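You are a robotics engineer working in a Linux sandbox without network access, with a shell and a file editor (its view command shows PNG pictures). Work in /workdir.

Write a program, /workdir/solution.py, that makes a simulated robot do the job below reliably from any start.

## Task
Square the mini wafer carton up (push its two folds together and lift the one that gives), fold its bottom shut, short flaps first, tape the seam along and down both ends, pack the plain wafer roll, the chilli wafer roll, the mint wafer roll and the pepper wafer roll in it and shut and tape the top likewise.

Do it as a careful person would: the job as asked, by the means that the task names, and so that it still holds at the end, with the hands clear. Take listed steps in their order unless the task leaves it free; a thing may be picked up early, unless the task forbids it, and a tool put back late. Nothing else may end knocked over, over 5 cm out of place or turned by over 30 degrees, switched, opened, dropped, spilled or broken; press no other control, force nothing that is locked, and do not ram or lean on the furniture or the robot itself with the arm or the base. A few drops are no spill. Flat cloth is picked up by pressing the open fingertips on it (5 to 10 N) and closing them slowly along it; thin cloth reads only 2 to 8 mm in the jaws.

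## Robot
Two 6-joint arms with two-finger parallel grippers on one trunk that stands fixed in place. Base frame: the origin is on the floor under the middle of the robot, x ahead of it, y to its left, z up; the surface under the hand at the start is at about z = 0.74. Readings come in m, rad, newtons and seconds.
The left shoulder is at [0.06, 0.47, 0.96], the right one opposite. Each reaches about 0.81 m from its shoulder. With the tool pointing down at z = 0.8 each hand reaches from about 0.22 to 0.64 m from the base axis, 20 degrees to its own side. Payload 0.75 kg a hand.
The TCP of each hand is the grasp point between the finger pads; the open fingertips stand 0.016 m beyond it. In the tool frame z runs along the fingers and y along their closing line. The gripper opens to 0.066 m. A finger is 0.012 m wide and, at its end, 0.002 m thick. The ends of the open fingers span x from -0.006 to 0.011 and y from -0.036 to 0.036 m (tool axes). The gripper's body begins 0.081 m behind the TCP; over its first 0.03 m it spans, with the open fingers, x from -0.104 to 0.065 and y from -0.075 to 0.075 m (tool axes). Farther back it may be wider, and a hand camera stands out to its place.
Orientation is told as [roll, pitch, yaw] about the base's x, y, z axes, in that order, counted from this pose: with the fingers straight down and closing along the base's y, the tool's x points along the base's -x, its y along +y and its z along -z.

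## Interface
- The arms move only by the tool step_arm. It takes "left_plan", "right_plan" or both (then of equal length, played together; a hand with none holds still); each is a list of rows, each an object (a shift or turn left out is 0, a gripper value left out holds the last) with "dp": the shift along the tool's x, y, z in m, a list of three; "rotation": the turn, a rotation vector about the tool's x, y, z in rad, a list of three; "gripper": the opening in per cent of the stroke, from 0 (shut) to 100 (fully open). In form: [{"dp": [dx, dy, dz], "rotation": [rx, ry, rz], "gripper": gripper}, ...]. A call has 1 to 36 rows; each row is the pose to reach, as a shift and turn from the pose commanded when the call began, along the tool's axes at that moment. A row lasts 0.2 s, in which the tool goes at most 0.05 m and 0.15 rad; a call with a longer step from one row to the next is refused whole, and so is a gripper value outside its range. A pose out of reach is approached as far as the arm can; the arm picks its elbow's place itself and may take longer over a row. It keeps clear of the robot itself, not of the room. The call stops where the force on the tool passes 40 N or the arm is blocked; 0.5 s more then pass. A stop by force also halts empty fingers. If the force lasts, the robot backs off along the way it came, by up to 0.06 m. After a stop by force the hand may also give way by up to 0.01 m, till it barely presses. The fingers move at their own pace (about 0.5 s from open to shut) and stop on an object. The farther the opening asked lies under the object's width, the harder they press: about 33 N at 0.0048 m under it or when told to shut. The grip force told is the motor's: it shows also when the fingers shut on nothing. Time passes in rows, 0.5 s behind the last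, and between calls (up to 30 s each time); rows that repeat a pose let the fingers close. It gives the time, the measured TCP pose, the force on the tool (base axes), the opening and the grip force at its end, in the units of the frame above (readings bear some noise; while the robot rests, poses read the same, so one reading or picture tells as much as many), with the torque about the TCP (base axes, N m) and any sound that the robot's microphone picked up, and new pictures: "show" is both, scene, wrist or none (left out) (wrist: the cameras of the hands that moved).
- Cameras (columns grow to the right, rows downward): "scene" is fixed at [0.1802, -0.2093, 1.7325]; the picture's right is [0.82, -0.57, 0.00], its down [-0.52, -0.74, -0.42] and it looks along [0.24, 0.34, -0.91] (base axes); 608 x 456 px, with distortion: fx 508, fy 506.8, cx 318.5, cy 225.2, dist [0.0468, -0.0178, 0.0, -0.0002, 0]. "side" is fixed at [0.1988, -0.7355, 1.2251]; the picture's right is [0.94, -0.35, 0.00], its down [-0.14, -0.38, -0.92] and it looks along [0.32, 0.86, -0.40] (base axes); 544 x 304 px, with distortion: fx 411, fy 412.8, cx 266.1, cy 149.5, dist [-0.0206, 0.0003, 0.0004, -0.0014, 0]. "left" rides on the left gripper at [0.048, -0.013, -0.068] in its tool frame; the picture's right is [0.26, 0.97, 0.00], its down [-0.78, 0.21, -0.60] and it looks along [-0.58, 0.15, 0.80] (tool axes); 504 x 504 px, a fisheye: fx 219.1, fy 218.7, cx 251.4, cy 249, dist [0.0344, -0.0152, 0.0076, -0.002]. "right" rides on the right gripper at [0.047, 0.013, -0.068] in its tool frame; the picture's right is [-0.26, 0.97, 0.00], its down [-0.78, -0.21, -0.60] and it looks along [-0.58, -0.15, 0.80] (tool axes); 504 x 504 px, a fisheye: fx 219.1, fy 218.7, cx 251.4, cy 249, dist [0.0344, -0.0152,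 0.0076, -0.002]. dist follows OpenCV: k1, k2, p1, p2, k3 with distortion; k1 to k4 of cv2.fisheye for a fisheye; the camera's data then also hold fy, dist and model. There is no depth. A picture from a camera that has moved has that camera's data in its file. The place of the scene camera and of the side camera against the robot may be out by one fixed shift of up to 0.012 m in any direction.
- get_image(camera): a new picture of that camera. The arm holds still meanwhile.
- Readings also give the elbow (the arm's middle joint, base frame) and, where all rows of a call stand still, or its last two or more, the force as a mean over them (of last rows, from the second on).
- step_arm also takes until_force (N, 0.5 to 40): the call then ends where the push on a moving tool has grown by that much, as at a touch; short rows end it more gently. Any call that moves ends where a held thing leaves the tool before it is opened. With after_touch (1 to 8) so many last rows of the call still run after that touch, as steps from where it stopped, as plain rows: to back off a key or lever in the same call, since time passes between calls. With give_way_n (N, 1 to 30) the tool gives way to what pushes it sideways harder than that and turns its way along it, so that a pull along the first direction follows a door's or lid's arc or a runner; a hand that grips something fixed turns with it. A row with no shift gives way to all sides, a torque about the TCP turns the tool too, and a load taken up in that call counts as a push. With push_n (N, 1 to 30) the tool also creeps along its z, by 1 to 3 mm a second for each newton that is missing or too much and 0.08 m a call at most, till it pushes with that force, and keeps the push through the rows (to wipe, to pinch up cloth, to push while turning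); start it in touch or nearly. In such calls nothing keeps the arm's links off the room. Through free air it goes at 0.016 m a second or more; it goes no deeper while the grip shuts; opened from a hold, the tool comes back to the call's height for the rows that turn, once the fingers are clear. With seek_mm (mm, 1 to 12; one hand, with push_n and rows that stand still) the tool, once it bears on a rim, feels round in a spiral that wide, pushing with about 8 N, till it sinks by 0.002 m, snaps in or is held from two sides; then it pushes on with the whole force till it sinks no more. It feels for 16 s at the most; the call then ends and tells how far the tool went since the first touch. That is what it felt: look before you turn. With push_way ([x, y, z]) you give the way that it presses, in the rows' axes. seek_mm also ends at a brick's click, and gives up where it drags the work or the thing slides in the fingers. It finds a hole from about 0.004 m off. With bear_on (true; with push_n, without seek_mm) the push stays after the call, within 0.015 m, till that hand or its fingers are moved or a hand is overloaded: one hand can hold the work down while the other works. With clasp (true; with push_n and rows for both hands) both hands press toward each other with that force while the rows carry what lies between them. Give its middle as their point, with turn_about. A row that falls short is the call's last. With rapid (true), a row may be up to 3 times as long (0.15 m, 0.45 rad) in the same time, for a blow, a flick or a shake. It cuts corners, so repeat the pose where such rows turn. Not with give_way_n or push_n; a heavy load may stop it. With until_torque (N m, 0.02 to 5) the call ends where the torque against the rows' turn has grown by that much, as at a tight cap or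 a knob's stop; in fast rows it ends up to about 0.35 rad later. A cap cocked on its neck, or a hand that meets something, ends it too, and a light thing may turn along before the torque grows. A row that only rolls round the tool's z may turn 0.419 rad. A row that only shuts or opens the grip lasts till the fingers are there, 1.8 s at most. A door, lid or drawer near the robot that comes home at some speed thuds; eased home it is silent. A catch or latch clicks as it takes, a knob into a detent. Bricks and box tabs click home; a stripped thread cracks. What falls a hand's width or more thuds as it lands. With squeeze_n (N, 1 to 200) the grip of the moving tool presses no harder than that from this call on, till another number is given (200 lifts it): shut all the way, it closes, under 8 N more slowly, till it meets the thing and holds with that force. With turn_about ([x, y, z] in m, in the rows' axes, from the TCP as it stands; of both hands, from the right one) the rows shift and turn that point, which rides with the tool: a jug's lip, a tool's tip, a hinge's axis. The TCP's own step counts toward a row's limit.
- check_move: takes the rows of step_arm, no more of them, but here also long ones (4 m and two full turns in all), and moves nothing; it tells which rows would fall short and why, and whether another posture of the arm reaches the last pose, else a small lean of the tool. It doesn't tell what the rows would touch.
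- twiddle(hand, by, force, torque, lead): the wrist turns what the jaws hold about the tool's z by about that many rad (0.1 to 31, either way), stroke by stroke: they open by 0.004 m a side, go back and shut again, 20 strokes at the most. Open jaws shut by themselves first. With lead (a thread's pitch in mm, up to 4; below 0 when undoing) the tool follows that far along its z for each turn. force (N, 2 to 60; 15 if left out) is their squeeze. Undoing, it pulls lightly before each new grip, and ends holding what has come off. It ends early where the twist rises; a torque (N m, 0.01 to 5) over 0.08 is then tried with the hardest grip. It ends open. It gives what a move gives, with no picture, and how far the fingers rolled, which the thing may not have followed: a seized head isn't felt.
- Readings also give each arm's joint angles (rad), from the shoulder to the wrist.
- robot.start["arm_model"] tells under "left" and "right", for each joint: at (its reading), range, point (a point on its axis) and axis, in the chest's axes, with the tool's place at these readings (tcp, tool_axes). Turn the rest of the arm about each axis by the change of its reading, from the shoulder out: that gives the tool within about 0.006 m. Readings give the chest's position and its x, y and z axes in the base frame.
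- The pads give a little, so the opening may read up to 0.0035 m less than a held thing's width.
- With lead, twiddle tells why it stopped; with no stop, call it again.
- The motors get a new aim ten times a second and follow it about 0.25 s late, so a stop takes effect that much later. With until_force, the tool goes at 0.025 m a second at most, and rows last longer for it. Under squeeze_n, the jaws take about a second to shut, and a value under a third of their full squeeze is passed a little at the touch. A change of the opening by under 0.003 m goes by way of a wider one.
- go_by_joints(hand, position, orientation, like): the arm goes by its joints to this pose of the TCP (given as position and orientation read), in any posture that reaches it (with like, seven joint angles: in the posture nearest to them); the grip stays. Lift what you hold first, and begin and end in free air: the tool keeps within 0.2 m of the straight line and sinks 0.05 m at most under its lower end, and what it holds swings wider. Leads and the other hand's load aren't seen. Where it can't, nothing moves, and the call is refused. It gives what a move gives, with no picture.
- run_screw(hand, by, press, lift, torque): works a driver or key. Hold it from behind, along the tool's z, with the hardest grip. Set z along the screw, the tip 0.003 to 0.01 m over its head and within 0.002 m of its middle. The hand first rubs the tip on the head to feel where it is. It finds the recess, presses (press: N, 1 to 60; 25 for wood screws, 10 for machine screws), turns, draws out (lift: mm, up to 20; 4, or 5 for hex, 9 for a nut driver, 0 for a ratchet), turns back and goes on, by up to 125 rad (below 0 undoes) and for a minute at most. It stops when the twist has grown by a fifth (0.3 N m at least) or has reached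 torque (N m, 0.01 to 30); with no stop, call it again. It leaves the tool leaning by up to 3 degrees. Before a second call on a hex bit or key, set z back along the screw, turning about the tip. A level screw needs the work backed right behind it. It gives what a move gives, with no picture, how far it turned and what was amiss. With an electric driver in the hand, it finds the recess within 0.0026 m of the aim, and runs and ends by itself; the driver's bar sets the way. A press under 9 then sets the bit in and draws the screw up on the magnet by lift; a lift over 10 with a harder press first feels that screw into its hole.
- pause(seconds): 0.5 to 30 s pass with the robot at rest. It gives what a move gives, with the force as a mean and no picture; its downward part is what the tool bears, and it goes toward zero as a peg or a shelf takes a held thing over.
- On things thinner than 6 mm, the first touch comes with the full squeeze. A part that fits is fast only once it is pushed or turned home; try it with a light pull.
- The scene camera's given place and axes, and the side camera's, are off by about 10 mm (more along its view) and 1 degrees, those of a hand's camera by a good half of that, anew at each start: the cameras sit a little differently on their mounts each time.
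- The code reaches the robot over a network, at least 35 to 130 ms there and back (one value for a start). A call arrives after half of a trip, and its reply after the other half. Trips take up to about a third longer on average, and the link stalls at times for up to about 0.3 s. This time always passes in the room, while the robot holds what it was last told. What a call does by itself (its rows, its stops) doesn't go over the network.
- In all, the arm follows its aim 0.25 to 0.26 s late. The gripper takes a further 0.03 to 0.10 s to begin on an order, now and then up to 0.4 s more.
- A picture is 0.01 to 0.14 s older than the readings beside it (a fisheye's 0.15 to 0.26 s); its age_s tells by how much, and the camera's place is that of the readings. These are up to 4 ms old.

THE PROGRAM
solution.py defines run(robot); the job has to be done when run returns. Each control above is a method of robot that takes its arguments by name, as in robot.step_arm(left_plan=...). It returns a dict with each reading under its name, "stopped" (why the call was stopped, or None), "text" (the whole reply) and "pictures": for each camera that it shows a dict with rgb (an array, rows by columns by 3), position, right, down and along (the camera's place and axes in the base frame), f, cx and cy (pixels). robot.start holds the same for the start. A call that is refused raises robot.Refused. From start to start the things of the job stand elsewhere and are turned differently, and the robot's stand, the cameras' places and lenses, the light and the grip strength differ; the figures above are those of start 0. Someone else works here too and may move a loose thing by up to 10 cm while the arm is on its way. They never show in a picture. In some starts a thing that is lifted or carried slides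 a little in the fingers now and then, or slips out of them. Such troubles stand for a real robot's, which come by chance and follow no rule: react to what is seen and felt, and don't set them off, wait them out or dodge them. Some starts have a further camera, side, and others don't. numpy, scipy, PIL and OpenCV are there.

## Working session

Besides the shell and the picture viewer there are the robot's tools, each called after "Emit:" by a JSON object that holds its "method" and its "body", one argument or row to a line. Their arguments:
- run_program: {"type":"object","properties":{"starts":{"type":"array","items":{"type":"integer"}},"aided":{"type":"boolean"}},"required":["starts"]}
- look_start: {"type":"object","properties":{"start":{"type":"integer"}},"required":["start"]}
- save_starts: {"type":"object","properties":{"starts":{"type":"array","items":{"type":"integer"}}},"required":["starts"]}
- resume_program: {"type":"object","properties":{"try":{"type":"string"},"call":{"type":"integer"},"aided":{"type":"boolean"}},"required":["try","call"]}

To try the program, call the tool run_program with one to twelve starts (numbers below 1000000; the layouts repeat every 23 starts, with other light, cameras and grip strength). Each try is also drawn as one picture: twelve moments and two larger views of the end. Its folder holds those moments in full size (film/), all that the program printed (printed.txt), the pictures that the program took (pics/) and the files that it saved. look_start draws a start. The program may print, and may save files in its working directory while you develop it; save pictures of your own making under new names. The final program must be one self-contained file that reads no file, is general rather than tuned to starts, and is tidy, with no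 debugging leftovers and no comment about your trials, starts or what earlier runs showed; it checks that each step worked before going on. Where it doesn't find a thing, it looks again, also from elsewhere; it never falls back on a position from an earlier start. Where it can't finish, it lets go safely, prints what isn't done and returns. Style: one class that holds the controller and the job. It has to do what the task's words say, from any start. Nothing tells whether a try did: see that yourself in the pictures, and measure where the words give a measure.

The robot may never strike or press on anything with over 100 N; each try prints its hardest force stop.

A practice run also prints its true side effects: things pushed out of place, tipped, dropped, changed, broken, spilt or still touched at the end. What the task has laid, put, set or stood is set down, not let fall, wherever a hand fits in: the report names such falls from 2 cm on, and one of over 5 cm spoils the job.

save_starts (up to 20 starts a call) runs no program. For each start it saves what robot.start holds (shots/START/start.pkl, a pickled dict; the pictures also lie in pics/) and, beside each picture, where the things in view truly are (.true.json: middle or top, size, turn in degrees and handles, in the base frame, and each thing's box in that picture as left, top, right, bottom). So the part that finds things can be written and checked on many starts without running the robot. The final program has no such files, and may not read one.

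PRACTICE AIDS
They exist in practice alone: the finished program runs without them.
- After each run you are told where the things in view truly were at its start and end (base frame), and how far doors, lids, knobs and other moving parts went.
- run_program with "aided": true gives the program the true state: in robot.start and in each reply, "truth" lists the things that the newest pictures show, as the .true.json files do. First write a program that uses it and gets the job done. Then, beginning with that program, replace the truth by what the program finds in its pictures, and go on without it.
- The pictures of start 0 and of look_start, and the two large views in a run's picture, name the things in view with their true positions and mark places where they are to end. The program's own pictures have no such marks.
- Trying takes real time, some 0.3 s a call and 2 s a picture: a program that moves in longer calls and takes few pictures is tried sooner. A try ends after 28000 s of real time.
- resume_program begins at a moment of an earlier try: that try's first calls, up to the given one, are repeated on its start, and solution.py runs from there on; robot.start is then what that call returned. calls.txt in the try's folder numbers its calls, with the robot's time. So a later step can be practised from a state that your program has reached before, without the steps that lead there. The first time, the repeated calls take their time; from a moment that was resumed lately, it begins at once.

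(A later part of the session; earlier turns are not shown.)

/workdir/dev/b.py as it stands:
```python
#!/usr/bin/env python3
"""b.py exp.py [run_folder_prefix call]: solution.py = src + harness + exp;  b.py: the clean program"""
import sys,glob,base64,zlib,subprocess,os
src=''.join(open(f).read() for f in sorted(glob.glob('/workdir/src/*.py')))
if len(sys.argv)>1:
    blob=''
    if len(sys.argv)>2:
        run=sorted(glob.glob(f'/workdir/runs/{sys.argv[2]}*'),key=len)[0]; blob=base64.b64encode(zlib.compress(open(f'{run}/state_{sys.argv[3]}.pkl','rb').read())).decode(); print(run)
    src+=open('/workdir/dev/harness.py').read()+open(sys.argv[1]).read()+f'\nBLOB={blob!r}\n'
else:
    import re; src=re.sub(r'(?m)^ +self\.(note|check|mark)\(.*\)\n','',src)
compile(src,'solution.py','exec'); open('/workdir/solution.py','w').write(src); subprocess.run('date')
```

View /tmp/a.png

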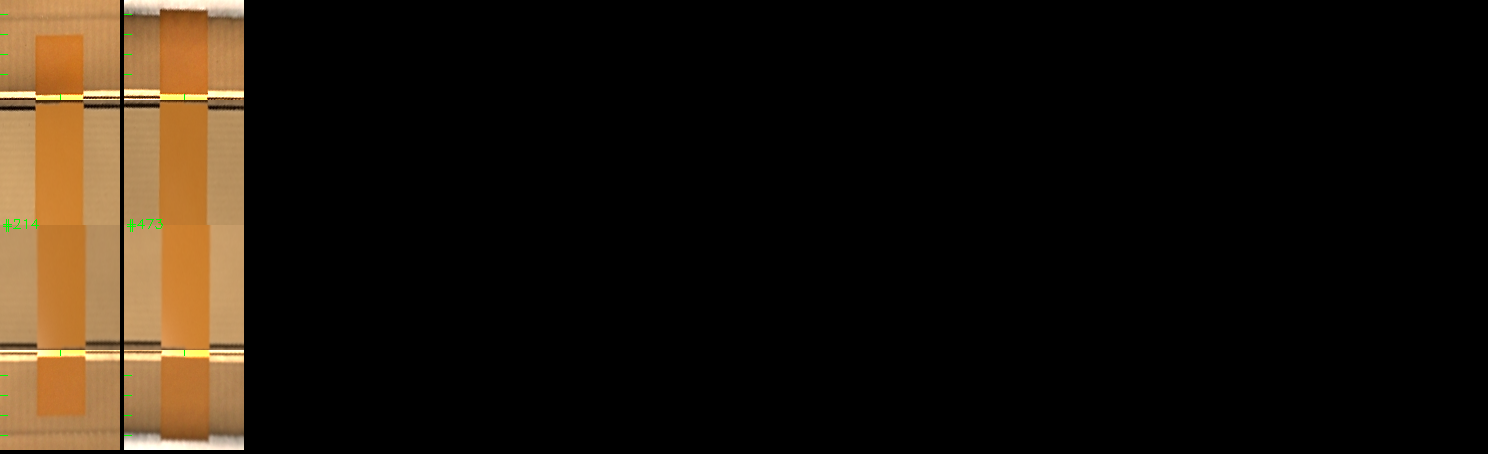

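```bash
cd /workdir; cat dev/tabs.py; cat src/6_tape.py
```

```text
import sys; sys.path.insert(0,'/workdir/dev')
from off import *
import re
ims=[]
for r in sys.argv[1:]:
    last=-99
    for line in open(folder(r)+'/notes.txt'):
        m=re.match(r'#(\d+) (bare|rips)',line)
        if not m: continue
        if m[2]=='rips': want=True; continue
        if not want: continue
        want=False; n=int(m[1]); j=J(r,n); al=heading(j.box['yaw']); ac=heading(j.box['yaw']-90); parts=[]
        for k,h in ((n,'right'),(n-1,'left')):
            s=shot(r,k); o=j.top()+al*SIDE[h]*END
            im=np.ascontiguousarray(j.sample(s,j.grid(o-ac*0.06+Z*0.005,ac/1000,-Z/1000,120,100))); im=np.clip(im*(140/im.mean()),0,255).astype(np.uint8)
            for d in (25,45,65,85): im[d,:8]=(0,255,0)
            im[:6,60]=(0,255,0); parts.append(im)
        top=[j.sample(shot(r,k),j.grid(j.top()-ac*0.06+al*SIDE[h]*0.125,ac/1000,-al*SIDE[h]/1000,120,125)) for k,h in ((n,'right'),(n-1,'left'))]
        im=np.vstack([parts[0][::-1],top[0],top[1][::-1],parts[1]]).copy(); cv2.putText(im,f'{r[4:].replace("start","")}#{n}',(2,228),0,0.45,(0,255,0),1); ims.append(np.pad(im,((0,4),(0,4),(0,0))))
sheet(ims,12)

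    # ------------------------------------------------------------------ taping

    def lift_row(self, gun, angle, up=0.0, gap=None):
        """The hand over the gun's handle, `angle` along the arc on which the gun's nose stays on the table.
        It is turned against the handle as far as the wrist's range asks."""
        origin, axes = self.gun_frame(gun)

        def pose(yaw, angle):
            arc = (heading(yaw) * (1 - cos(angle)) + Z * sin(angle)) * 0.2
            return origin + axes[:, 0] * GUN_GRASP + arc + Z * (up - 0.003), frame(-Z, heading(yaw))

        yaw = next((yaw for yaw in gun['yaw'] - np.arange(30)
                    if self.leeway('right', [pose(yaw, 0), pose(yaw, 50)]) > 0.04), gun['yaw'])
        return *pose(yaw, angle), gap

    def find_gun(self):
        """Look for the gun. Where someone else has moved it, that is its place from now on."""
        last, (origin, axes) = self.gun, self.gun_frame(self.gun)
        self.gun = self.search_gun(origin + axes[:, 0] * 0.05)
        if not self.gun_taken and self.gun_astray(last, 0.022, 10):
            self.gun_place = self.gun

    def gun_astray(self, place, shift=0.033, swing=22):
        """Whether the gun's middle lies more than `shift` from a place, or is turned by more than `swing`."""
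        poses = [(origin + axes[:, 0] * GUN_MIDDLE, axes) for origin, axes in map(self.gun_frame, (self.gun, place))]
        return bool((np.array(distance(*poses)) > (shift, math.radians(swing))).any())

    def grasp_gun(self, row, squeeze):
        """Shut the right hand on the handle at a row, having seen from above that the gun still lies there."""
        position, axes, _ = row
        self.travel({'right': (position + Z * 0.12, axes, STROKE)})
        seen, fitting = self.fit([self.snap('right')], self.lying_gun, self.gun, {'x': 0.02, 'y': 0.02, 'yaw': 5})
        moved = distance(self.gun_frame(seen), self.gun_frame(self.gun))[0]
        self.note('gun', moved, fitting)
        if fitting < 0.7 or moved > 0.01:
            raise RuntimeError('the gun has moved')
        self.move({'right': (position + Z * 0.06, axes, None)})
        self.move({'right': row}, speed=0.01, hold=2, until_force=14)
        self.grip('right', 0, squeeze_n=squeeze)
        if not 0.016 < self.gap('right') < 0.03:
            self.let_go('right', STROKE)
            raise RuntimeError('the handle is not between the fingers')
        self.gun_taken = True

    def lay_gun(self, rows):
        """Lay the held gun in its place along some rows, and see that it lies there."""
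        self.travel({'right': (rows[0][0] + Z * 0.035, *rows[0][1:])})
        self.move({'right': rows}, speed=0.012, push={'right': 0 * Z}, hold=2)
        self.let_go('right', 0.05)
        self.gun = self.gun_place
        self.shift({'right': Z * 0.14})
        self.find_gun()
        self.gun_taken = self.gun_astray(self.gun_place)

    def tail_row(self, gun, way, lean=0, angle=0, up=0.0):
        """The hand round the gun's tail, `angle` along the arc on which the gun's nose stays on the table.
        It faces one `way` or the other, and its fingers `lean` toward the nose."""
        (origin, axes), ahead = self.gun_frame(gun), heading(gun['yaw'])
        return (origin - axes[:, 0] * 0.038 + (ahead * (1 - cos(angle)) + Z * sin(angle)) * 0.28 + Z * up,
                frame(ahead * sin(lean) - Z * cos(lean), ahead * way), None)

    def tail_rows(self, way, lean):
        """Rows that draw the gun up by its tail until it hangs, and rows that lay it in its place the right side up."""
        start, upright = self.tail_row(self.gun, way, lean), self.tail_row(self.gun, way, up=0.32)
        out = self.wrist('right', upright) * [1, 1, 0]
        hanging = upright[0] + unit(out) * np.clip(np.linalg.norm(out), 0.27, 0.44) - out, upright[1]
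        return ([start] + [(*pose, None) for pose in between(start, hanging, 8)],
                [self.tail_row(self.gun_place, -way if self.gun['roll'] else way, min(32, angle * 0.55), angle, 0.012)
                 for angle in range(80, -1, -10)])

    def make_way(self):
        """Find the dropped gun, and slide the carton aside if the gun's roll lies close by it or does not show."""
        self.park('left')
        try:
            self.find_gun()
        except RuntimeError:
            site = ASIDE_SITES[0]
        else:
            parts = [part for part, _ in self.lying_gun(self.gun)]
            if self.apart(self.box, parts[1]) > 0.03:
                return
            points = np.vstack(parts)
            site = max(ASIDE_SITES, key=lambda site: self.apart({**self.box, **dict(zip(PLACE, site))}, points))
        self.park('right')
        self.bring_to(site)
        self.park('left')
        self.find_gun()

    def slide_gun(self):
        """Press the fingertips on the gun's roll and draw it toward its place; one that stands on edge tips over."""
        roll, home = (self.lying_gun(gun)[1][0] for gun in (self.gun, self.gun_place))
        top, by = np.append(roll.mean(axis=0)[:2], roll[:, 2].max()), (home - roll).mean(axis=0) * [1, 1, 0]
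        swing, gap = (self.gun_place['yaw'] - self.gun['yaw'] + 180) % 360 - 180, STROKE
        if self.gun['roll'] % 180:
            axle = self.gun_frame(self.gun)[1][:, 2]
            by, swing, gap = axle * math.copysign(0.075, by @ axle), 0, 0
        out = unit((top - SHOULDER) * [1, 1, 0])

        def rows(swing, lean):
            axes = frame(out * sin(lean) - Z * cos(lean), -out)
            return [tip_at(top + by * share, turn(Z, swing * (share - 0.5)) @ axes, gap)
                    for share in np.linspace(0, 1, 7)]

        options = [rows(swing * share, lean) for share in (1, 0.5, 0) for lean in (0, 15, 30, 40, 50)]
        track = next((option for option in options if self.leeway('right', option) > 0.1), options[-1])
        self.travel({'right': (track[0][0] + Z * 0.07, *track[0][1:])})
        try:
            self.move({'right': (track[0][0] + Z * 0.015, *track[0][1:])}, until_force=14)
        except RuntimeError:
            higher = Z * (self.aim['right'][0] - track[0][0])
            track = [(row[0] + higher * share, *row[1:]) for row, share in zip(track, np.linspace(1, 0, 7))]
        self.move({'right': track[0]}, speed=0.004, push={'right': -Z * 12})
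        self.move({'right': track}, speed=0.012)
        self.release({'right': Z * 0.1})
        self.gun = {**self.gun, 'x': self.gun['x'] + by[0], 'y': self.gun['y'] + by[1]}
        self.find_gun()

    def recover_gun(self):
        """Slide a dropped gun back to its place. Where that won't do, take it up by its tail and lay it there."""
        def merit(option):
            up, down = self.tail_rows(*option)
            room = min(self.clearance('right', row)[[1, 2, 4]].min() for row in up)
            leeway = min(self.leeway('right', [(up[0][0] + Z * 0.12, up[0][1]), *up]), self.leeway('right', down))
            return min(room, 0.02) + 0.1 * min(leeway, 0.1) - 0.0001 * abs(option[1])

        self.make_way()
        for _ in range(4):
            if self.gun['roll'] == 180:
                if self.gun_astray({**self.gun_place, 'roll': 180}, 0.08, 60):
                    self.slide_gun()
            elif self.gun_astray(self.gun_place):
                self.slide_gun()
        if not self.gun_astray(self.gun_place):
            self.gun_taken = False
            return
        up, down = self.tail_rows(*max(((way, lean) for way in (1, -1) for lean in range(-45, 46, 15)), key=merit))
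        self.grasp_gun(up[0], 12)
        self.load['right'] = slab(Z * 0.15, X * 0.05, Y * 0.06, Z * 0.13)
        self.put_down['right'] = 'lay_gun', down
        self.move({'right': up}, speed=0.012, push={'right': Z * GUN_WEIGHT}, hold=4)
        self.check('hanging')
        self.grip('right', 0, squeeze_n=200)
        self.lay_gun(down)

    def hold_gun(self, held):
        origin, axes = self.gun_frame(held)
        self.held = held
        self.load['right'] = np.vstack([part[::3] for part, _ in self.gun_parts(held)] + [origin + axes @ ROLLER])

    def see_held_gun(self, give=1):
        """Measure how the gun sits in the right hand's fingers, which it may pry open by about `give` degrees."""
        if not 0.016 < self.gap('right') < 0.032:
            raise RuntimeError('the gun is not in the hand')
        shot = self.snap('right')
        position, axes = forward('right', shot['q'] + self.offset['right'])

        def parts(gun):
            return [(position + part @ axes.T, colour) for part, colour in self.gun_parts(gun)[1:]]

        held, fitting = self.fit([shot], parts, self.held, {
            'x': 0.01, 'z': 0.01, 'pitch': 8, 'y': 0.002, 'yaw': give, 'roll': give})
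        self.hold_gun(held)
        self.note('held', fitting, *self.load['right'][-1], self.held['pitch'], self.held['yaw'], self.held['roll'])
        if fitting < 0.7 or self.held['pitch'] > (-42 if give == 1 else -25):
            raise RuntimeError('the gun does not sit well in the hand')

    def take_gun(self):
        """Grasp the handle and lift it, so that the gun swings in the fingers until its tail meets the hand."""
        self.find_gun()
        self.put_down['right'] = 'lay_gun', [self.lift_row(self.gun_place, angle) for angle in range(50, -1, -10)]
        self.grasp_gun(self.lift_row(self.gun, 0), 18)
        self.hold_gun(dict(x=-GUN_GRASP * cos(51), y=0, z=-GUN_GRASP * sin(51), yaw=0, pitch=-51, roll=180))
        self.move({'right': [self.lift_row(self.gun, angle) for angle in range(10, 51, 10)]}, speed=0.015,
                  push={'right': Z * GUN_WEIGHT})
        self.grip('right', 0, squeeze_n=200)
        self.move({'right': self.lift_row(self.gun, 50, 0.035)}, hold=2)
        self.see_held_gun()

    def top(self):
        return self.box_frame(self.box)[0] + Z * (LONG_HINGE + CARD / 2)

    def roller_row(self, along, up, lean, twist=0, skew=0):
        """The row that has the gun's roller `along` the seam and `up` over the top, with the handle leaning ahead
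        and `skew` to the seam. `twist` turns the wrist on, to make up for the give of the wrist and the fingers."""
        ahead, way = heading(self.box['yaw']), heading(self.box['yaw'] + skew)
        nose, roll = -Z * cos(lean) - way * sin(lean), Z * sin(lean) - way * cos(lean)
        origin, held = self.gun_frame(self.held)
        axes = np.column_stack([nose, roll, np.cross(nose, roll)]) @ held.T
        return (self.top() + ahead * along + Z * up - axes @ (origin + held @ ROLLER),
                axes @ about_z(math.radians(twist)), None)

    def roll_tape(self, keys, push=0, speed=0.008):
        """Take the roller through some (along, up, lean, twist). Gives how many rips of tape were heard."""
        before = self.sounds.count('rip')
        self.move({'right': [self.roller_row(*key) for key in keys]}, speed, 0.05, rise=3,
                  push={'right': Z * GUN_WEIGHT + push})
        return self.sounds.count('rip') - before

    def hold_seam(self):
        """Press both long flaps shut with the left hand, a fingertip on each."""
        ahead = heading(self.box['yaw'])

        def row(hand, angle, up):
            return tip_at(self.top() + ahead * 0.04 + Z * (0.055 * cos(angle) + up),
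                          frame(-ahead * sin(35) - Z * cos(35), -Z), WIDTH - 0.002 - 0.11 * sin(angle))

        self.approach_box(lambda hand: row(hand, 50, 0.06), ['left'])
        self.sweep(row, [(50, 0.06), (50, 0.008)], 4, ['left'])
        self.sweep(row, [(50, 0.008), (60, 0.005), (72, 0.003), (90, 0.002)], 2, ['left'], push={'left': -Z * 12})
        self.press({'left': -Z * 14})
        self.feel_shut('left')

    def hold_edge(self):
        """Hold the carton down at its far edge, out of the gun's way."""
        ahead, far = heading(self.box['yaw']), heading(self.box['yaw'] - 90)
        axes, spot = frame(-heading(80) * sin(50) - Z * cos(50), Z), self.top() + far * 0.058
        self.release({'left': Z * 0.05 + ahead * 0.02})
        self.move({'left': (self.aim['left'][0] + Y * 0.08 + Z * 0.03, self.aim['left'][1], 0)})
        self.move({'left': [tip_at(spot + Z * 0.05 + (far + ahead) * 0.03, axes), tip_at(spot + Z * 0.02, axes)]})
        self.move({'left': tip_at(spot + Z * 0.004, axes)}, speed=0.004, push={'left': -Z * 14})

    def tape_first_end(self):
        """Press the roller on the right end wall, harder until the tape rips off the roll, and roll it down and up.
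        Tells whether tape was drawn on the way down."""
        push, wall, passes = heading(self.box['yaw']) * 5, END + ROLLER_RADIUS, []

        def press(twist, up):
            return self.roll_tape([(twist / 5000 - wall, up, -18, twist)], push, 0.004)

        self.roll_tape([(-wall - 0.03, 0, -15), (-wall - 0.015, -0.01, -18)], speed=0.015)
        for twist in range(3, 22, 3):
            if passes or press(twist, -0.01):
                press(twist + 2, -0.023)
                passes.append(press(twist + 2, -0.045))
                if passes[-1] or len(passes) > 3:
                    break
        self.note('first', twist, passes)
        if not passes:
            raise RuntimeError('the tape does not take on the first end')
        press(twist + 2, -0.002)
        self.roll_tape([(-wall - 0.012, 0.03, -8), (0.008 - END, 0.028, 8)], speed=0.006)
        return any(passes)

    def tape_along(self):
        """Roll along the seam; half way, the left hand makes way for the gun."""
        self.see_held_gun()
        rips = self.roll_tape([(0.008 - END, ROLLER_RADIUS, 8)], -Z * 6, 0.004)
        rips += self.roll_tape([(-0.015, ROLLER_RADIUS, 3)], -Z * 6)
        self.hold_edge()
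        rips += self.roll_tape([(0.03, ROLLER_RADIUS, 11), (END - 0.003, ROLLER_RADIUS, 14)], -Z * 6)
        self.note('along', rips)
        return rips > 3

    def tape_last_end(self):
        """Press the roller on the left end wall and roll it down. The gun yields in the fingers, so it is looked at
        and aimed anew for each harder press. It rolls down harder still, unless it has begun to pry the fingers open.
        Tells whether tape was drawn on the way down."""
        push, wall, passes = -heading(self.box['yaw']) * 5, END + ROLLER_RADIUS, []

        def press(harder, *heights):
            return self.roll_tape([(wall - 0.002 - 0.001 * harder, up, 64 - 3 * ramp(-up, 0.046, 0.058), -5 - harder, 3)
                                   for up in heights], push, 0.004)

        def roll_down(harder):
            rips = press(harder, -0.026, -0.046)
            self.see_held_gun(8)
            position, axes = self.pose('right')
            short = (position + axes @ self.load['right'][-1] - self.top())[2] + 0.045
            self.note('short', short)
            self.check('down')
            return rips + (press(harder, -0.05 - min(short, 0.01)) if short > 0 else 0)

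        self.roll_tape([(END + 0.005, 0.027, 20), (wall + 0.008, 0.02, 55, 0, 3), (wall + 0.012, -0.012, 64, 0, 3)])
        for harder in range(9):
            ripped = press(harder, -0.024 if passes else -0.014)
            self.see_held_gun(8)
            if ripped or passes:
                passes.append(roll_down(harder + 2 - 2 * ramp(self.gap('right'), 0.0235, 0.0265)))
                self.check('end')
                if passes[-1] or len(passes) > 2:
                    break
        self.note('last', harder, passes, self.gap('right'), self.clearance('right', self.pose('right'))[1])
        return any(passes)

    def cut_tape(self):
        """Draw the gun away from the left end wall until the tape snaps."""
        wall, before = END + ROLLER_RADIUS, self.sounds.count('snap')
        self.roll_tape([(wall + 0.015, -0.042, 57), (wall + 0.05, -0.03, 45)])
        for out, up, lean in ((0.07, -0.02, 38), (0.08, -0.005, 33), (0.09, 0.02, 30), (0.09, 0.05, 25)):
            self.roll_tape([(wall + out, up, lean)])
            if self.sounds.count('snap') > before:
                break
        self.note('rips', 'snap', self.sounds.count('snap') - before, out, up)
        self.roll_tape([(wall + 0.06, 0.07, 20)], speed=0.02)

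    def tape_seam(self):
        """Draw one strip up the right end, along the seam and down the left end, and cut it."""
        self.travel({'right': self.roller_row(-END - 0.065, -0.01, -10)})
        self.hold_seam()
        self.expect(dict.fromkeys(FLAPS, 90), {})
        self.see_held_gun()
        laid = [self.tape_first_end(), self.tape_along()]
        unstrained = self.held
        laid.append(self.tape_last_end())
        self.strips += 1
        self.strip_laid = all(laid) or self.strips > 2
        self.hold_gun({**self.held, 'yaw': unstrained['yaw'], 'roll': unstrained['roll'], 'y': unstrained['y']})
        self.cut_tape()
        self.release({'left': Y * 0.05 + Z * 0.08})
        self.park('left')
        self.roll_tape([(0.05, 0.06, 10), (-END - 0.03, 0.05, 0), (-END - 0.075, -0.01, -5)], speed=0.025)

    def tape_ends(self, height):
        """A spot in the middle of each end wall: its place, the way the tape runs there and the hands that see it."""
        middle = np.array([self.box['x'], self.box['y'], height])
        return [(middle + heading(self.box['yaw']) * SIDE[hand] * END, Z, [hand]) for hand in HANDS]

    def tape_run(self):
        """Spots all along the seam and down both ends; rather than go on adding strips, shorter ends will do."""
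        along, top = heading(self.box['yaw']), self.top()
        return ([(top + along * run, along, HANDS) for run in np.linspace(-0.108, 0.108, 9)]
                + self.tape_ends(top[2] - 0.014) + self.tape_ends(top[2] - (0.03 if self.strips > 2 else 0.048)))

    def find_tape(self, *runs):
        """The number of the first run of spots that shows tape at every spot, or None."""
        across = heading(self.box['yaw'] - 90)

        def shows(shot, spot, way):
            points = self.grid(spot - across * 0.056 - way * 0.004, across * 0.002, way * 0.002, 57, 5)
            tints = np.diff(np.log(self.sample(shot, points) + 8.0), axis=-1)
            middle, *sides = (np.median(tints[:, first:first + 11], axis=(0, 1)) for first in (23, 0, 46))
            return np.linalg.norm(sides - middle, axis=1).min() > 0.05

        for lean, bearing in ((60, -15), (50, 10), (66, -35)):
            shots = self.look(HANDS, self.box_frame(self.box)[0], 0.32, lean, bearing)
            runs = [[(spot, way, hands) for spot, way, hands in run
                     if not any(shows(shot, spot, way) for shot in shots if shot['hand'] in hands)] for run in runs]
            self.note('bare', [[np.round((spot - self.top()) * 1000).tolist() for spot, *_ in run] for run in runs])
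            if [] in runs:
                return runs.index([])
        return None
```

```bash
cd /workdir; OMP_NUM_THREADS=1 python dev/tabs.py 129_start276 129_start278 129_start280 129_start281 129_start282 129_start290 | tail; for s in 276 278 280 281 282 290; do echo == $s; grep -hE " (first|last|along|rips|bare) " runs/129_start$s/notes.txt | cut -c1-90 | awk '{printf "%s | ", $0} END {print ""}' | sed 's/  */ /g'; done
```

```text
== 276
#172 first 3 [1] | #182 along 6 | #187 last 0 [1] 0.023 0.063 | #189 rips snap 1 0.070 -0.020 | #214 bare [[]] | #217 bare [[], [[-4.0, 124.0, -132.0], [4.0, -124.0, -132.0]]] | #233 bare [[[-1.0, 124.0, -25.0], [1.0, -124.0, -25.0]], []] | #430 first 3 [2] | #440 along 6 | #445 last 0 [2] 0.023 0.008 | #448 rips snap 1 0.080 -0.005 | #473 bare [[]] | 
== 278
#145 first 3 [1] | #155 along 6 | #162 last 1 [1] 0.024 0.062 | #164 rips snap 1 0.070 -0.020 | #189 bare [[]] | #192 bare [[], [[-5.0, 124.0, -132.0], [5.0, -124.0, -132.0]]] | #208 bare [[[-2.0, 124.0, -25.0], [2.0, -124.0, -25.0]], []] | #387 first 3 [1] | #397 along 6 | #404 last 1 [1] 0.024 0.005 | #406 rips snap 1 0.070 -0.020 | #431 bare [[]] | 
== 280
#151 first 9 [1] | #161 along 6 | #171 last 2 [1] 0.025 0.061 | #173 rips snap 1 0.070 -0.020 | #198 bare [[[-4.0, 124.0, -48.0]]] | #201 bare [[[-4.0, 124.0, -48.0]]] | #204 bare [[[-4.0, 124.0, -48.0]]] | #237 first 9 [1] | #247 along 6 | #257 last 2 [2] 0.026 0.061 | #259 rips snap 1 0.070 -0.020 | #284 bare [[]] | #287 bare [[], [[-4.0, 124.0, -132.0], [4.0, -124.0, -132.0]]] | #303 bare [[[0.0, 124.0, -25.0], [-0.0, -124.0, -25.0]], []] | #473 first 6 [2] | #483 along 6 | #491 last 1 [3] 0.025 0.008 | #493 rips snap 1 0.070 -0.020 | #518 bare [[]] | 
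== 281
#162 first 3 [1] | #172 along 6 | #178 last 0 [1] 0.023 0.062 | #180 rips snap 1 0.070 -0.020 | #205 bare [[]] | #208 bare [[], [[-2.0, 124.0, -132.0], [2.0, -124.0, -132.0]]] | #224 bare [[[-3.0, 124.0, -25.0], [3.0, -124.0, -25.0]], []] | #443 first 3 [2] | #453 along 6 | #459 last 0 [4] 0.022 0.007 | #461 rips snap 1 0.070 -0.020 | #486 bare [[]] | 
== 282
#147 first 3 [1] | #157 along 6 | #172 last 2 [0, 0, 2] 0.023 0.060 | #174 rips snap 1 0.070 -0.020 | #199 bare [[]] | #202 bare [[], [[-4.0, 124.0, -132.0], [4.0, -124.0, -132.0]]] | #218 bare [[[1.0, 124.0, -25.0], [-1.0, -124.0, -25.0]], []] | #372 first 3 [2] | #382 along 6 | #387 last 0 [2] 0.022 0.002 | #389 rips snap 1 0.070 -0.020 | #414 bare [[]] | 
== 290
#145 first 3 [1] | #155 along 6 | #161 last 0 [1] 0.022 0.061 | #163 rips snap 1 0.070 -0.020 | #188 bare [[]] | #191 bare [[], [[-2.0, 124.0, -132.0], [2.0, -124.0, -132.0]]] | #207 bare [[[-1.0, 124.0, -25.0], [1.0, -124.0, -25.0]], []] | #359 first 3 [1] | #369 along 6 | #379 last 1 [0, 2] 0.024 0.002 | #381 rips snap 1 0.070 -0.020 | #406 bare [[]] | 
```

View /tmp/a.png

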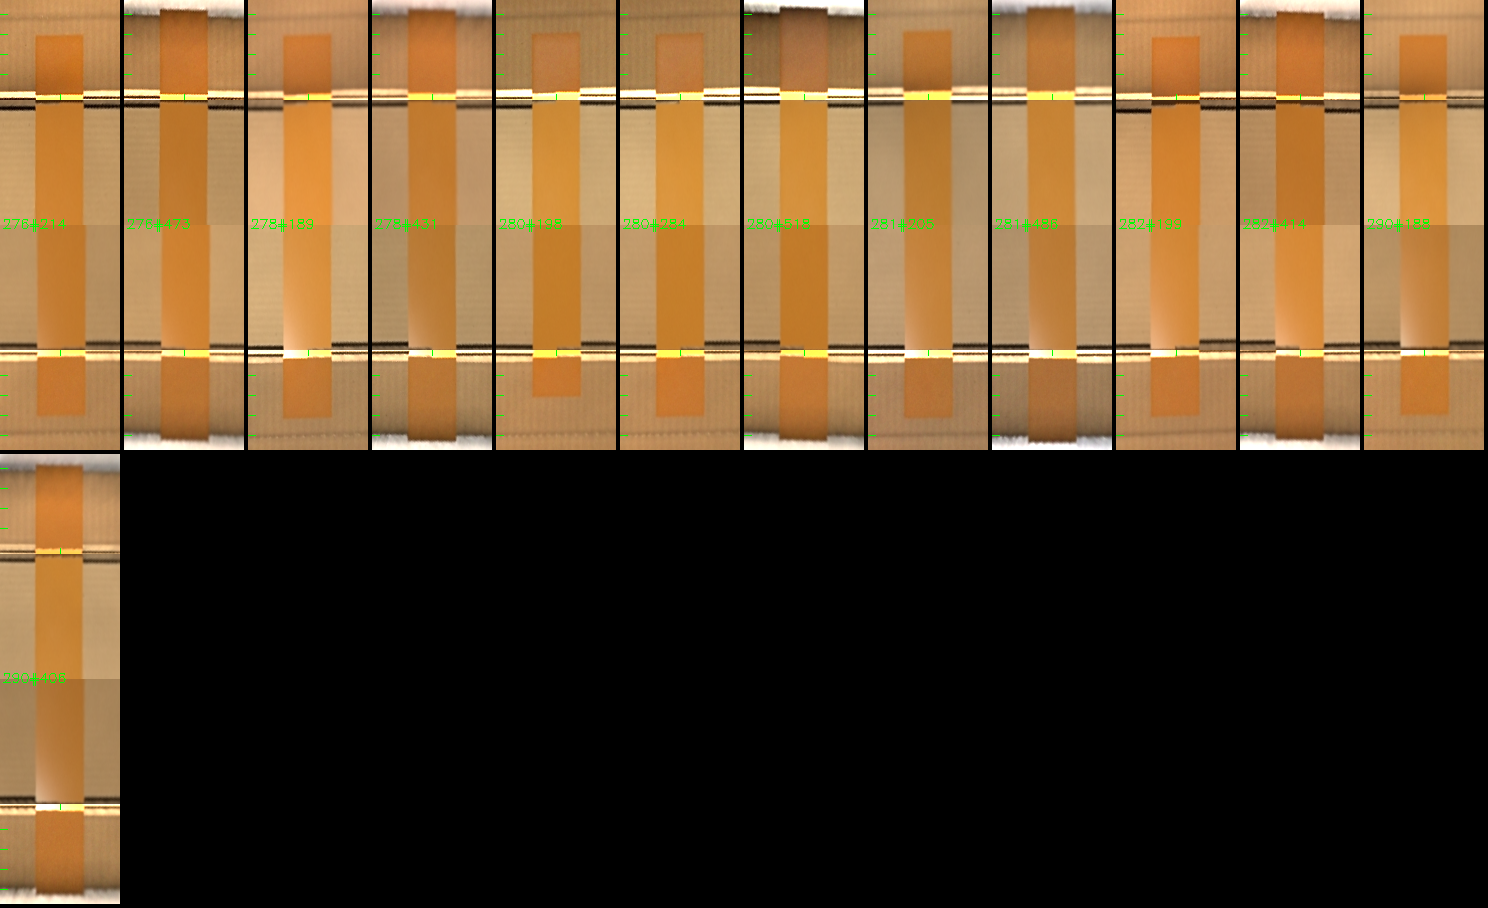

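```bash
cd /workdir; python dev/b.py; python dev/lint.py; cp solution.py dev/solution_129.py; rm -rf /tmp/src_129; cp -r src /tmp/src_129; sed -n 1,460p solution.py
```

```text
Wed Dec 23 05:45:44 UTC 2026
undefined attrs set()
unused {'return_roll', 'work', '__init__'}
undefined names set()
never read {None, '_'}
  unused in fold_row {'self'}
  unused in clasp_row {'self'}
  unused in berth_row {'hand'}
  unused in row {'hand'}
  global? top self
long [] 1821 lines
"""Square up the mini wafer carton, shut and tape its bottom, pack four rolls, shut and tape its top.

Lengths are in metres, forces in newtons, joint angles in radians and all other angles in degrees.
A pose is (position, axes); a row of a motion is (position, axes, jaw gap or None).
"""
import contextlib
import math

import cv2
import numpy as np
from scipy import sparse
from scipy.spatial.transform import Rotation

X, Y, Z = np.eye(3)
HANDS = ('left', 'right')
SIDE = {'left': 1, 'right': -1}
TABLE = 0.74
DECK, DECK_TOP = 0.165, 0.835

# The arms; the left one mirrors the right one.
SHOULDER = np.array([0.06, -0.47, 0.96])
MIRROR = np.diag([1.0, -1.0, 1.0])
TOOL_DOWN = np.diag([-1.0, 1.0, -1.0])
UPPER_ARM, FOREARM, HAND, ELBOW_BEND = 0.3059, 0.3, 0.1997, 0.1974
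JOINT_LOW = np.array([-3.054, -1.815, 0.035, -3.054, -1.832, -3.054])
JOINT_HIGH = np.array([3.054, 1.221, 3.106, 3.054, 2.199, 3.054])
JOINT_STIFFNESS = np.array([150.0, 230.0, 220.0, 55.0, 75.0, 10.0])
STROKE, TIP = 0.066, 0.016
FINGER = np.array([(x, y, 0.019) for x in (-0.006, 0.004) for y in (-0.002, 0.005)]
                  + [(x, y, -0.06) for x in (-0.028, 0.028) for y in (-0.001, 0.034)])
HAND_HULL = np.array(
    [(0, y, TIP) for y in (-0.035, 0, 0.035)] + [(x, y, -0.035) for x in (-0.012, 0.012) for y in (-0.048, 0.048)]
    + [(x, y, z) for x in (-0.028, 0.028) for y in (-0.075, -0.03, 0.03, 0.075) for z in (-0.081, -0.111)]
    + [(x, y, z) for x in (-0.104, -0.065) for y in (-0.022, 0.022) for z in (-0.096, -0.13)]
    + [(0.065, y, -0.066) for y in (-0.025, 0.025)]
    + [(x, y, -0.2) for x in (-0.035, 0.035) for y in (-0.035, 0.035)])
CALIBRATION_POSTURES = np.array([
    (-0.07, 0.44, 1.82, 1.02, 1.16, -1.89), (1.33, -0.23, 2.15, -0.96, 0.85, -2.74),
    (1.52, 0.97, 0.56, -0.65, 1.82, -0.33), (1.36, -0.01, 2.26, -1.29, 0.82, 0.33),
    (0.84, 1.03, 0.50, 0.61, 1.59, 1.85), (-0.01, 0.05, 2.11, 1.01, 1.28, 2.09),
    (0.85, 0.20, 1.45, 0.30, 1.15, 0.60)])

# Where to look for a thing, ahead and inward of its last place, and from which reach, lean and bearing.
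SEARCH_VIEWS = ((0, 0, 0.25, 10, 0), (0.08, 0, 0.33, 10, 0), (-0.08, 0, 0.33, 10, 0), (-0.05, 0.15, 0.33, 10, 0),
                (0.3, 0, 0.38, 35, 70), (0.22, 0.28, 0.33, 25, 30), (-0.15, -0.07, 0.33, 10, 0),
                (-0.05, 0.42, 0.33, 10, 0))

# The carton: inner length and width, flap length, the card's thickness, and the hinges' heights over its middle.
LENGTH, WIDTH, FLAP, CARD = 0.24, 0.145, 0.073, 0.0036
LONG_HINGE, SHORT_HINGE = 0.041, 0.037
END = LENGTH / 2 + CARD
RIM, FLAT = 0.002, 10
FLAPS, PLACE = ('near', 'far', 'left', 'right'), ('x', 'y', 'yaw')
CLOSING_SITE, PACKING_SITE = (0.366, -0.05), (0.366, 0.015)
TAPING_SITE, TURNING_SITE = (0.383, -0.094, 144), (0.385, -0.04, 90)
ASIDE_SITES = (0.37, 0.04, 150), (0.39, 0.04, 90), (0.42, -0.06, 90)
ROLLS, ROLL_RADIUS = ('plain', 'chilli', 'mint', 'pepper'), 0.025

# Colours: the range of hue, and the saturations at which a pixel begins to count and counts in full.
COLOURS = {'card': (24, 100, 0.12, 0.26), 'red': (-30, 24, 0.14, 0.3), 'label': (26, 48, 0.45, 0.6),
           'plain': (50, 95, 0.55, 0.8), 'chilli': (-15, 24, 0.5, 0.9),
           'mint': (110, 175, 0.25, 0.55), 'pepper': (190, 260, 0.22, 0.45)}


def sin(angle):
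    return math.sin(math.radians(angle))


def cos(angle):
    return math.cos(math.radians(angle))


def unit(vector):
    return np.asarray(vector, float) / np.linalg.norm(vector)


def heading(angle):
    return np.array([cos(angle), sin(angle), 0.0])


def rotation(vector):
    return Rotation.from_rotvec(vector).as_matrix()


def rotation_vector(matrix):
    return Rotation.from_matrix(matrix).as_rotvec()


def turn(axis, angle):
    return rotation(unit(axis) * math.radians(angle))


def about_y(radians):
    c, s = math.cos(radians), math.sin(radians)
    return np.array([[c, 0, s], [0, 1, 0], [-s, 0, c]])


def about_z(radians):
    c, s = math.cos(radians), math.sin(radians)
    return np.array([[c, -s, 0], [s, c, 0], [0, 0, 1]])


def frame(along, x):
    """Tool axes with the fingers pointing `along` and the tool's x as near to `x` as can be."""
    along = unit(along)
    x = unit(x - along * (x @ along))
    return np.column_stack([x, np.cross(along, x), along])


def tip_at(point, axes, gap=None):
    return point - axes[:, 2] * TIP, axes, gap


def hand_outline(row):
    """Points on the backs of a hand's fingers and round its body."""
    position, axes, gap = row
    backs = [(x, side * (gap / 2 + 0.002 + 0.27 * back), TIP - back)
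             for x in (-0.012, 0.012) for side in (-1, 1) for back in np.linspace(0, 0.08, 9)]
    return position + np.vstack([backs, HAND_HULL[7:]]) @ axes.T


def between(start, end, count):
    """`count` evenly spaced poses after `start`, the last one at `end`."""
    swing = rotation_vector(end[1] @ start[1].T)
    return [(start[0] + (end[0] - start[0]) * k / count, rotation(swing * k / count) @ start[1])
            for k in range(1, count + 1)]


def distance(a, b):
    """The shift (m) and the turn (rad) between two poses."""
    return np.linalg.norm(a[0] - b[0]), np.linalg.norm(rotation_vector(a[1] @ b[1].T))


def forward(hand, q):
    elbow = SHOULDER + about_z(q[0]) @ about_y(q[1] + ELBOW_BEND)[:, 2] * UPPER_ARM
    forearm = about_z(q[0]) @ about_y(q[1] + q[2])
    axes = forearm @ about_z(q[3]) @ about_y(q[4]) @ about_z(q[5])
    position = elbow + forearm[:, 2] * FOREARM + axes[:, 2] * HAND
    return (MIRROR @ position, MIRROR @ axes @ MIRROR) if hand == 'left' else (position, axes)


def inverse(hand, pose, near=None):
    """The joint angles for a pose (those nearest to `near`, if given), or None beyond the arm's length."""
    position, axes = (MIRROR @ pose[0], MIRROR @ pose[1] @ MIRROR) if hand == 'left' else pose[:2]
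    wrist = position - axes[:, 2] * HAND - SHOULDER
    bend = (wrist @ wrist - UPPER_ARM ** 2 - FOREARM ** 2) / (2 * UPPER_ARM * FOREARM)
    if abs(bend) > 1:
        return None
    elbow, waist = math.acos(bend), math.atan2(wrist[1], wrist[0])
    shoulder = (math.atan2(math.hypot(wrist[0], wrist[1]), wrist[2])
                - math.atan2(FOREARM * math.sin(elbow), UPPER_ARM + FOREARM * bend))
    rest = (about_z(waist) @ about_y(shoulder + elbow)).T @ axes
    q = np.array([waist, shoulder - ELBOW_BEND, elbow + ELBOW_BEND, math.atan2(rest[1, 2], rest[0, 2]),
                  math.acos(np.clip(rest[2, 2], -1, 1)), math.atan2(rest[2, 1], -rest[2, 0])])
    if near is None:
        return q
    options = np.array([q, q * [1, 1, 1, 1, -1, 1] + [0, 0, 0, math.pi, 0, math.pi]])
    options = near + (options - near + math.pi) % math.tau - math.pi
    return options[np.abs(options - near).sum(axis=1).argmin()]


def jacobian(hand, q):
    position, axes = forward(hand, q)
    columns = []
    for nudge in np.eye(6) * 1e-5:
        moved, turned = forward(hand, q + nudge)
        spin = turned @ axes.T
        columns.append([*(moved - position), spin[2, 1], spin[0, 2], spin[1, 0]])
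    return np.array(columns).T / 1e-5


def joint_lag(q, way):
    """How far the soft joints come to rest behind their command, having last moved `way` (-1 to 1)."""
    lever = UPPER_ARM * math.sin(q[1] + ELBOW_BEND) + 0.6 * FOREARM * math.sin(q[1] + q[2]) + 0.01
    rising = np.array([3.2, 1.2 - 14 * lever, 3.4, 3.0, 3.5, 3.3])
    falling = np.array([-2.9, -15 - 82 * lever, -13.6, -3.0, -3.7, -3.3])
    return (rising + falling + way * (rising - falling)) / 2000


def ramp(values, low, high):
    return np.clip((values - low) / (high - low), 0, 1)


def slab(centre, *half_edges):
    """The corners of a block."""
    corners = np.array([centre], float)
    for edge in half_edges:
        corners = np.vstack([corners + edge, corners - edge])
    return corners


def disc(centre, first, second, half_height):
    """Points round both rims of a cylinder."""
    angles = np.linspace(0, math.tau, 24, endpoint=False)[:, None]
    rim = centre + np.cos(angles) * first + np.sin(angles) * second
    return np.vstack([rim + half_height, rim - half_height])


# The tape gun in its own frame: handle, roll, hub and the tape's run to the roller.
GUN_PARTS = [(slab((X + Y) * 0.001, X * 0.065, Y * 0.0105, Z * 0.015), 'red'),
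             (disc(np.array([0.125, 0.0275, 0]), X * 0.054, Y * 0.054, Z * 0.025), 'card'),
             (disc(np.array([0.125, 0.0275, 0.025]), X * 0.0355, Y * 0.0355, Z * 0.001), 'red'),
             (slab(np.array([0.198, 0.003, 0]), np.array([0.024, -0.046, 0]), Z * 0.025), 'card')]
# Seen from its other side, it also shows the hub's back and a grey plate.
GUN_BACK = [(GUN_PARTS[2][0] * [1, 1, -1], 'red'),
            (np.array([(x, y, -0.028) for x, y in ((0.049, 0.039), (0.154, 0.039), (0.234, -0.027), (0.229, -0.038),
                                                   (0.049, -0.016))]), None)]
# How it can rest on the table (height, pitch, roll): face up, face down, and on either edge.
GUN_RESTS = (0.029, 0, 0), (0.021, -4, 180), (0.034, -21, -90), (0.017, -7, 90)
ROLLER, ROLLER_RADIUS = np.array([0.23, -0.03, 0]), 0.015
GUN_GRASP, GUN_MIDDLE, GUN_WEIGHT = 0.04, 0.089, 3.4


class CartonJob:
    """The arms' controller, the vision and the job. A step that fails raises RuntimeError."""

    def __init__(self, robot):
        self.robot = robot
        self.reply = robot.start
        self.offset = {hand: np.zeros(6) for hand in HANDS}
        self.sent, self.aim, self.joints, self.way, self.push, self.anchored = {}, {}, {}, {}, {}, {}
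        self.told_mount = {}
        for hand in HANDS:
            self.take_over(hand)
            position, axes = self.read_pose(hand)
            place, view = self.told_camera(robot.start['pictures'][hand])
            self.told_mount[hand] = axes.T @ (place - position), axes.T @ view
        self.mount = dict(self.told_mount)
        self.white = {}
        self.load = {hand: np.zeros((0, 3)) for hand in HANDS}
        self.sounds = ''
        self.leaflet_foot = 0.62
        self.box, self.outcomes = None, []
        self.put_down = {}
        self.gun = self.gun_place = self.held = None
        self.gun_taken = self.strip_laid = False
        self.rolls, self.packed, self.misses = {}, {}, []
        self.long_flaps_set = False
        self.taped = set()
        self.squarings = self.strips = 0

    # ------------------------------------------------------------------ moving the arms

    def read_pose(self, hand):
        axes = Rotation.from_euler('xyz', self.reply[hand + '_orientation']).as_matrix() @ TOOL_DOWN
        return np.array(self.reply[hand + '_position']), axes

    def read_joints(self, hand):
        return np.delete(np.array(self.reply[hand + '_joint angles']), 2)

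    def pose(self, hand):
        """Where the tool truly is."""
        return forward(hand, self.read_joints(hand) + self.offset[hand])

    def tip(self, hand):
        position, axes = self.pose(hand)
        return position + axes[:, 2] * TIP

    def gap(self, hand):
        return self.reply[hand + '_finger_gap']

    def holding(self, hand):
        return len(self.load[hand]) > 0

    def take_over(self, hand):
        """Go on from where the arm stands; its command is unknown until it next goes by its joints."""
        self.sent[hand], self.aim[hand] = self.read_pose(hand), self.pose(hand)
        self.joints[hand] = self.read_joints(hand)
        self.way[hand], self.push[hand], self.anchored[hand] = np.zeros(6), np.zeros(3), False

    def solve(self, hand, pose, near=None, margin=0.0):
        """The joint readings that truly put the tool at a pose, or None if it is out of reach."""
        q = inverse(hand, pose, None if near is None else near + self.offset[hand])
        if q is None:
            return None
        q = q - self.offset[hand]
        return q if min((q - JOINT_LOW).min(), (JOINT_HIGH - q).min()) >= margin else None

    @staticmethod
    def wrist(hand, row):
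        """The way from the shoulder to the wrist."""
        return row[0] - row[1][:, 2] * HAND - SHOULDER * [1, -SIDE[hand], 1]

    def leeway(self, hand, rows):
        """How far the joints keep from their limits through some rows; minus infinity where the arm can't follow."""
        postures = [self.solve(hand, row) for row in rows]
        if any(q is None for q in postures) or np.abs(np.diff(postures, axis=0)).max() > 1.5:
            return -np.inf
        return min((postures - JOINT_LOW).min(), (JOINT_HIGH - postures).min(), np.abs(postures)[:, 4].min())

    def call(self, control, **arguments):
        try:
            self.reply = getattr(self.robot, control)(**arguments)
        except self.robot.Refused as refusal:
            raise RuntimeError(f'the robot refused a move ({refusal})') from refusal
        self.sounds += ' '.join(line for line in self.reply['text'].split('\n') if 'heard' in line)

    def commands(self, hand, track, push, rise):
        """For each row: the command that makes up for the joints' lag and adds the push, and the arm's state."""
        q, way, rows = self.joints[hand], self.way[hand], []
        for k, row in enumerate(track):
            goal = self.solve(hand, row, q)
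            if goal is None or np.abs(goal - q).max() > 0.8:
                raise RuntimeError(f'the {hand} arm does not reach {np.round(row[0], 3)}')
            way, q = np.clip(way + (goal - q) / 0.002, -1, 1), goal
            force = self.push[hand] + (push - self.push[hand]) * min(1, (k + 1) / rise)
            give = jacobian(hand, q)[:3].T @ force / JOINT_STIFFNESS if force.any() else 0
            rows.append((forward(hand, q + joint_lag(q, way) + give), row[:2], q, way, row[2]))
        return rows

    def play(self, tracks, push=None, rise=None, hold=1, **options):
        """Run one list of rows for each hand. `push` (a force for each hand) builds up over `rise` rows and stays."""
        count = max(map(len, tracks.values()))
        push = {hand: np.array((push or {}).get(hand, self.push[hand]), float) for hand in tracks}
        plans = {hand: self.commands(hand, track + track[-1:] * (count + hold - len(track)), push[hand], rise or count)
                 for hand, track in tracks.items()}
        rows, last = [], dict(self.sent)
        for k in range(count + hold):
            spans = np.array([distance(last[hand], plan[k][0]) for hand, plan in plans.items()])
            pieces = max(1, math.ceil((spans / (0.049, 0.147)).max()))
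            lines = {hand: between(last[hand], plan[k][0], pieces) for hand, plan in plans.items()}
            rows += [{hand: (lines[hand][j], *plans[hand][k][1:]) for hand in plans} for j in range(pieces)]
            last = {hand: plan[k][0] for hand, plan in plans.items()}
        self.push.update(push)
        for first in range(0, len(rows), 36):
            chunk, arguments = rows[first:first + 36], dict(options)
            for hand in plans:
                position, axes = self.sent[hand]
                arguments[hand + '_plan'] = [
                    {'dp': (axes.T @ (command[0] - position)).tolist(),
                     'rotation': rotation_vector(axes.T @ command[1]).tolist(),
                     **({} if gap is None else {'gripper': float(np.clip(100 * gap / STROKE, 0, 100))})}
                    for command, *_, gap in (row[hand] for row in chunk)]
            self.call('step_arm', **arguments)
            for hand in plans:
                self.sent[hand], self.aim[hand], self.joints[hand], self.way[hand] = chunk[-1][hand][:4]
            short = any(distance(self.pose(hand), self.aim[hand])[0] > 0.04 and not push[hand].any() for hand in plans)
            if self.reply['stopped'] or short:
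                for hand in HANDS:
                    self.take_over(hand)
                raise RuntimeError(self.reply['stopped'] or 'an arm has fallen short of its aim')

    def move(self, goals, speed=0.025, spin=0.1, rows=1, **options):
        """Straight lines through one row, or a list of rows, for each hand; `speed` and `spin` are per row."""
        goals = {hand: goal if isinstance(goal, list) else [goal] for hand, goal in goals.items()}
        tracks, last = {hand: [] for hand in goals}, dict(self.aim)
        for k in range(max(map(len, goals.values()))):
            leg = {hand: goal[min(k, len(goal) - 1)] for hand, goal in goals.items()}
            spans = np.array([distance(last[hand], row) for hand, row in leg.items()])
            count = max(rows, math.ceil((spans / (speed, spin)).max() - 1e-6))
            for hand, row in leg.items():
                tracks[hand] += [(*pose, row[2]) for pose in between(last[hand], row, count)]
            last = leg
        self.play(tracks, **options)

    def shift(self, shifts, **options):
        self.move({hand: (self.aim[hand][0] + by, self.aim[hand][1], None) for hand, by in shifts.items()}, **options)

    def sweep(self, row_at, keys, rows, hands=HANDS, **options):
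        """Follow `row_at(hand, *key)` while the key glides through `keys`, in `rows` rows from each to the next."""
        keys = np.array(keys, float)
        steps = [a + (b - a) * k / rows for a, b in zip(keys, keys[1:]) for k in range(1, rows + 1)]
        self.play({hand: [row_at(hand, *key) for key in [keys[0]] + steps] for hand in hands}, **options)

    def grip(self, hand, gap, **options):
        self.play({hand: [(*self.aim[hand], gap)]}, hold=3, **options)

    def let_go(self, hand, gap):
        self.load[hand] = np.zeros((0, 3))
        self.grip(hand, gap, squeeze_n=200)

    def press(self, push, rows=4):
        self.play({hand: [(*self.aim[hand], None)] * rows for hand in push}, push=push, hold=2)

    def release(self, shifts, **options):
        self.shift(shifts, push=dict.fromkeys(shifts, np.zeros(3)), rise=1, **options)

    def clearance(self, hand, pose):
        """How far a hand and its load keep from the table's things, the deck, the leaflet and the other hand."""
        points = pose[0] + np.vstack([HAND_HULL, self.load[hand]]) @ pose[1].T
        x, _, z = points.T
        other = self.aim['left' if hand == 'right' else 'right']
        room = [z - 0.8, np.maximum(x - DECK, z - DECK_TOP),
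                (self.leaflet_foot - x) * sin(60) + (z - TABLE) * cos(60),
                np.linalg.norm(points - other[0] + other[1][:, 2] * 0.08, axis=1) - 0.11]
        return np.array([part.min() for part in room] + [self.apart(self.box, points) if self.box else 1])

    def allowed(self, hand, rows):
        """Whether the arm can follow some rows without coming nearer to the robot's body than the robot lets it."""
        if self.leeway(hand, rows) < 0:
            return False
        position, axes = self.sent[hand]
        plan = [{'dp': (axes.T @ (place - position)).tolist(), 'rotation': rotation_vector(axes.T @ turned).tolist()}
                for place, turned in (forward(hand, self.solve(hand, row)) for row in rows)]
        return "robot's body" not in self.robot.check_move(**{hand + '_plan': plan})['text']

    def route(self, hand, goal):
        """Joint postures that lead to the goal's through free air."""
        start = self.joints[hand]

        def room(q):
            return self.clearance(hand, forward(hand, q + self.offset[hand]))

        def free(a, b):
            needed = np.minimum(0.025, np.minimum(room(a), room(b)) - 0.003)
            shares = np.linspace(0, 1, 3 + int(np.abs(b - a).max() / 0.05))[1:-1]
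            return all((room(a + (b - a) * share) >= needed).all() for share in shares)

        def raised(q, height):
            position, axes = forward(hand, q + self.offset[hand])
            lifted = self.solve(hand, (position + Z * height, axes), q, 0.02)
            return q - [0, 2 * height, 0, 0, 0, 0] if lifted is None else lifted

        rest = self.solve(hand, self.rest_pose(hand))
        detours = [[]] + [[raised(start, a), raised(goal, b)][(a == 0):2 - (b == 0)] for a, b in (
            (0, 0.05), (0.05, 0), (0.05, 0.05), (0, 0.11), (0.11, 0), (0.11, 0.11), (0.18, 0.18))]
        detours += [[rest]] + [[raised(start, height), rest, raised(goal, height)] for height in (0.08, 0.2)]
        for detour in detours:
            stops = [start, *detour, goal]
            if all(free(a, b) for a, b in zip(stops, stops[1:])):
                return stops
        raise RuntimeError(f'the {hand} arm finds no free way')

    def travel(self, goals, hold=1):
        """Go through free air to a row for each hand."""
        tracks = {}
        for hand, row in goals.items():
            goal = self.solve(hand, row)
            if goal is None:
                raise RuntimeError(f'the {hand} arm does not reach {np.round(row[0], 3)}')
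            stops, tracks[hand] = self.route(hand, goal), []
            for a, b in zip(stops, stops[1:]):
                shift, swing = distance(forward(hand, a), forward(hand, b))
                count = math.ceil(max(shift / 0.04, swing / 0.13, np.abs(b - a).max() / 0.17, 1))
                tracks[hand] += [(*forward(hand, a + (b - a) * k / count + self.offset[hand]), row[2])
                                 for k in range(1, count + 1)]
        self.play(tracks, push={hand: self.push[hand] * self.holding(hand) for hand in goals}, hold=hold)
        for hand in goals:
            if not self.anchored[hand]:
                q = self.joints[hand]
                position, axes = self.sent[hand] = forward(hand, q + joint_lag(q, self.way[hand]))
                self.call('go_by_joints', hand=hand, position=position.tolist(), like=np.insert(q, 2, 0).tolist(),
                          orientation=Rotation.from_matrix(axes @ TOOL_DOWN).as_euler('xyz').tolist())
                self.anchored[hand] = not self.reply['stopped']

    @staticmethod
    def rest_pose(hand, gap=None):
        return np.array([0.3, SIDE[hand] * 0.42, 1.05]), TOOL_DOWN, gap

    def park(self, *hands):
        self.travel({hand: self.rest_pose(hand, STROKE) for hand in hands})

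    # ------------------------------------------------------------------ cameras and calibration

    @staticmethod
    def told_camera(picture):
        axes = np.column_stack([picture['right'], picture['down'], picture['along']])
        return np.array(picture['position']), Rotation.from_matrix(axes).as_matrix()

    def snap(self, hand):
```

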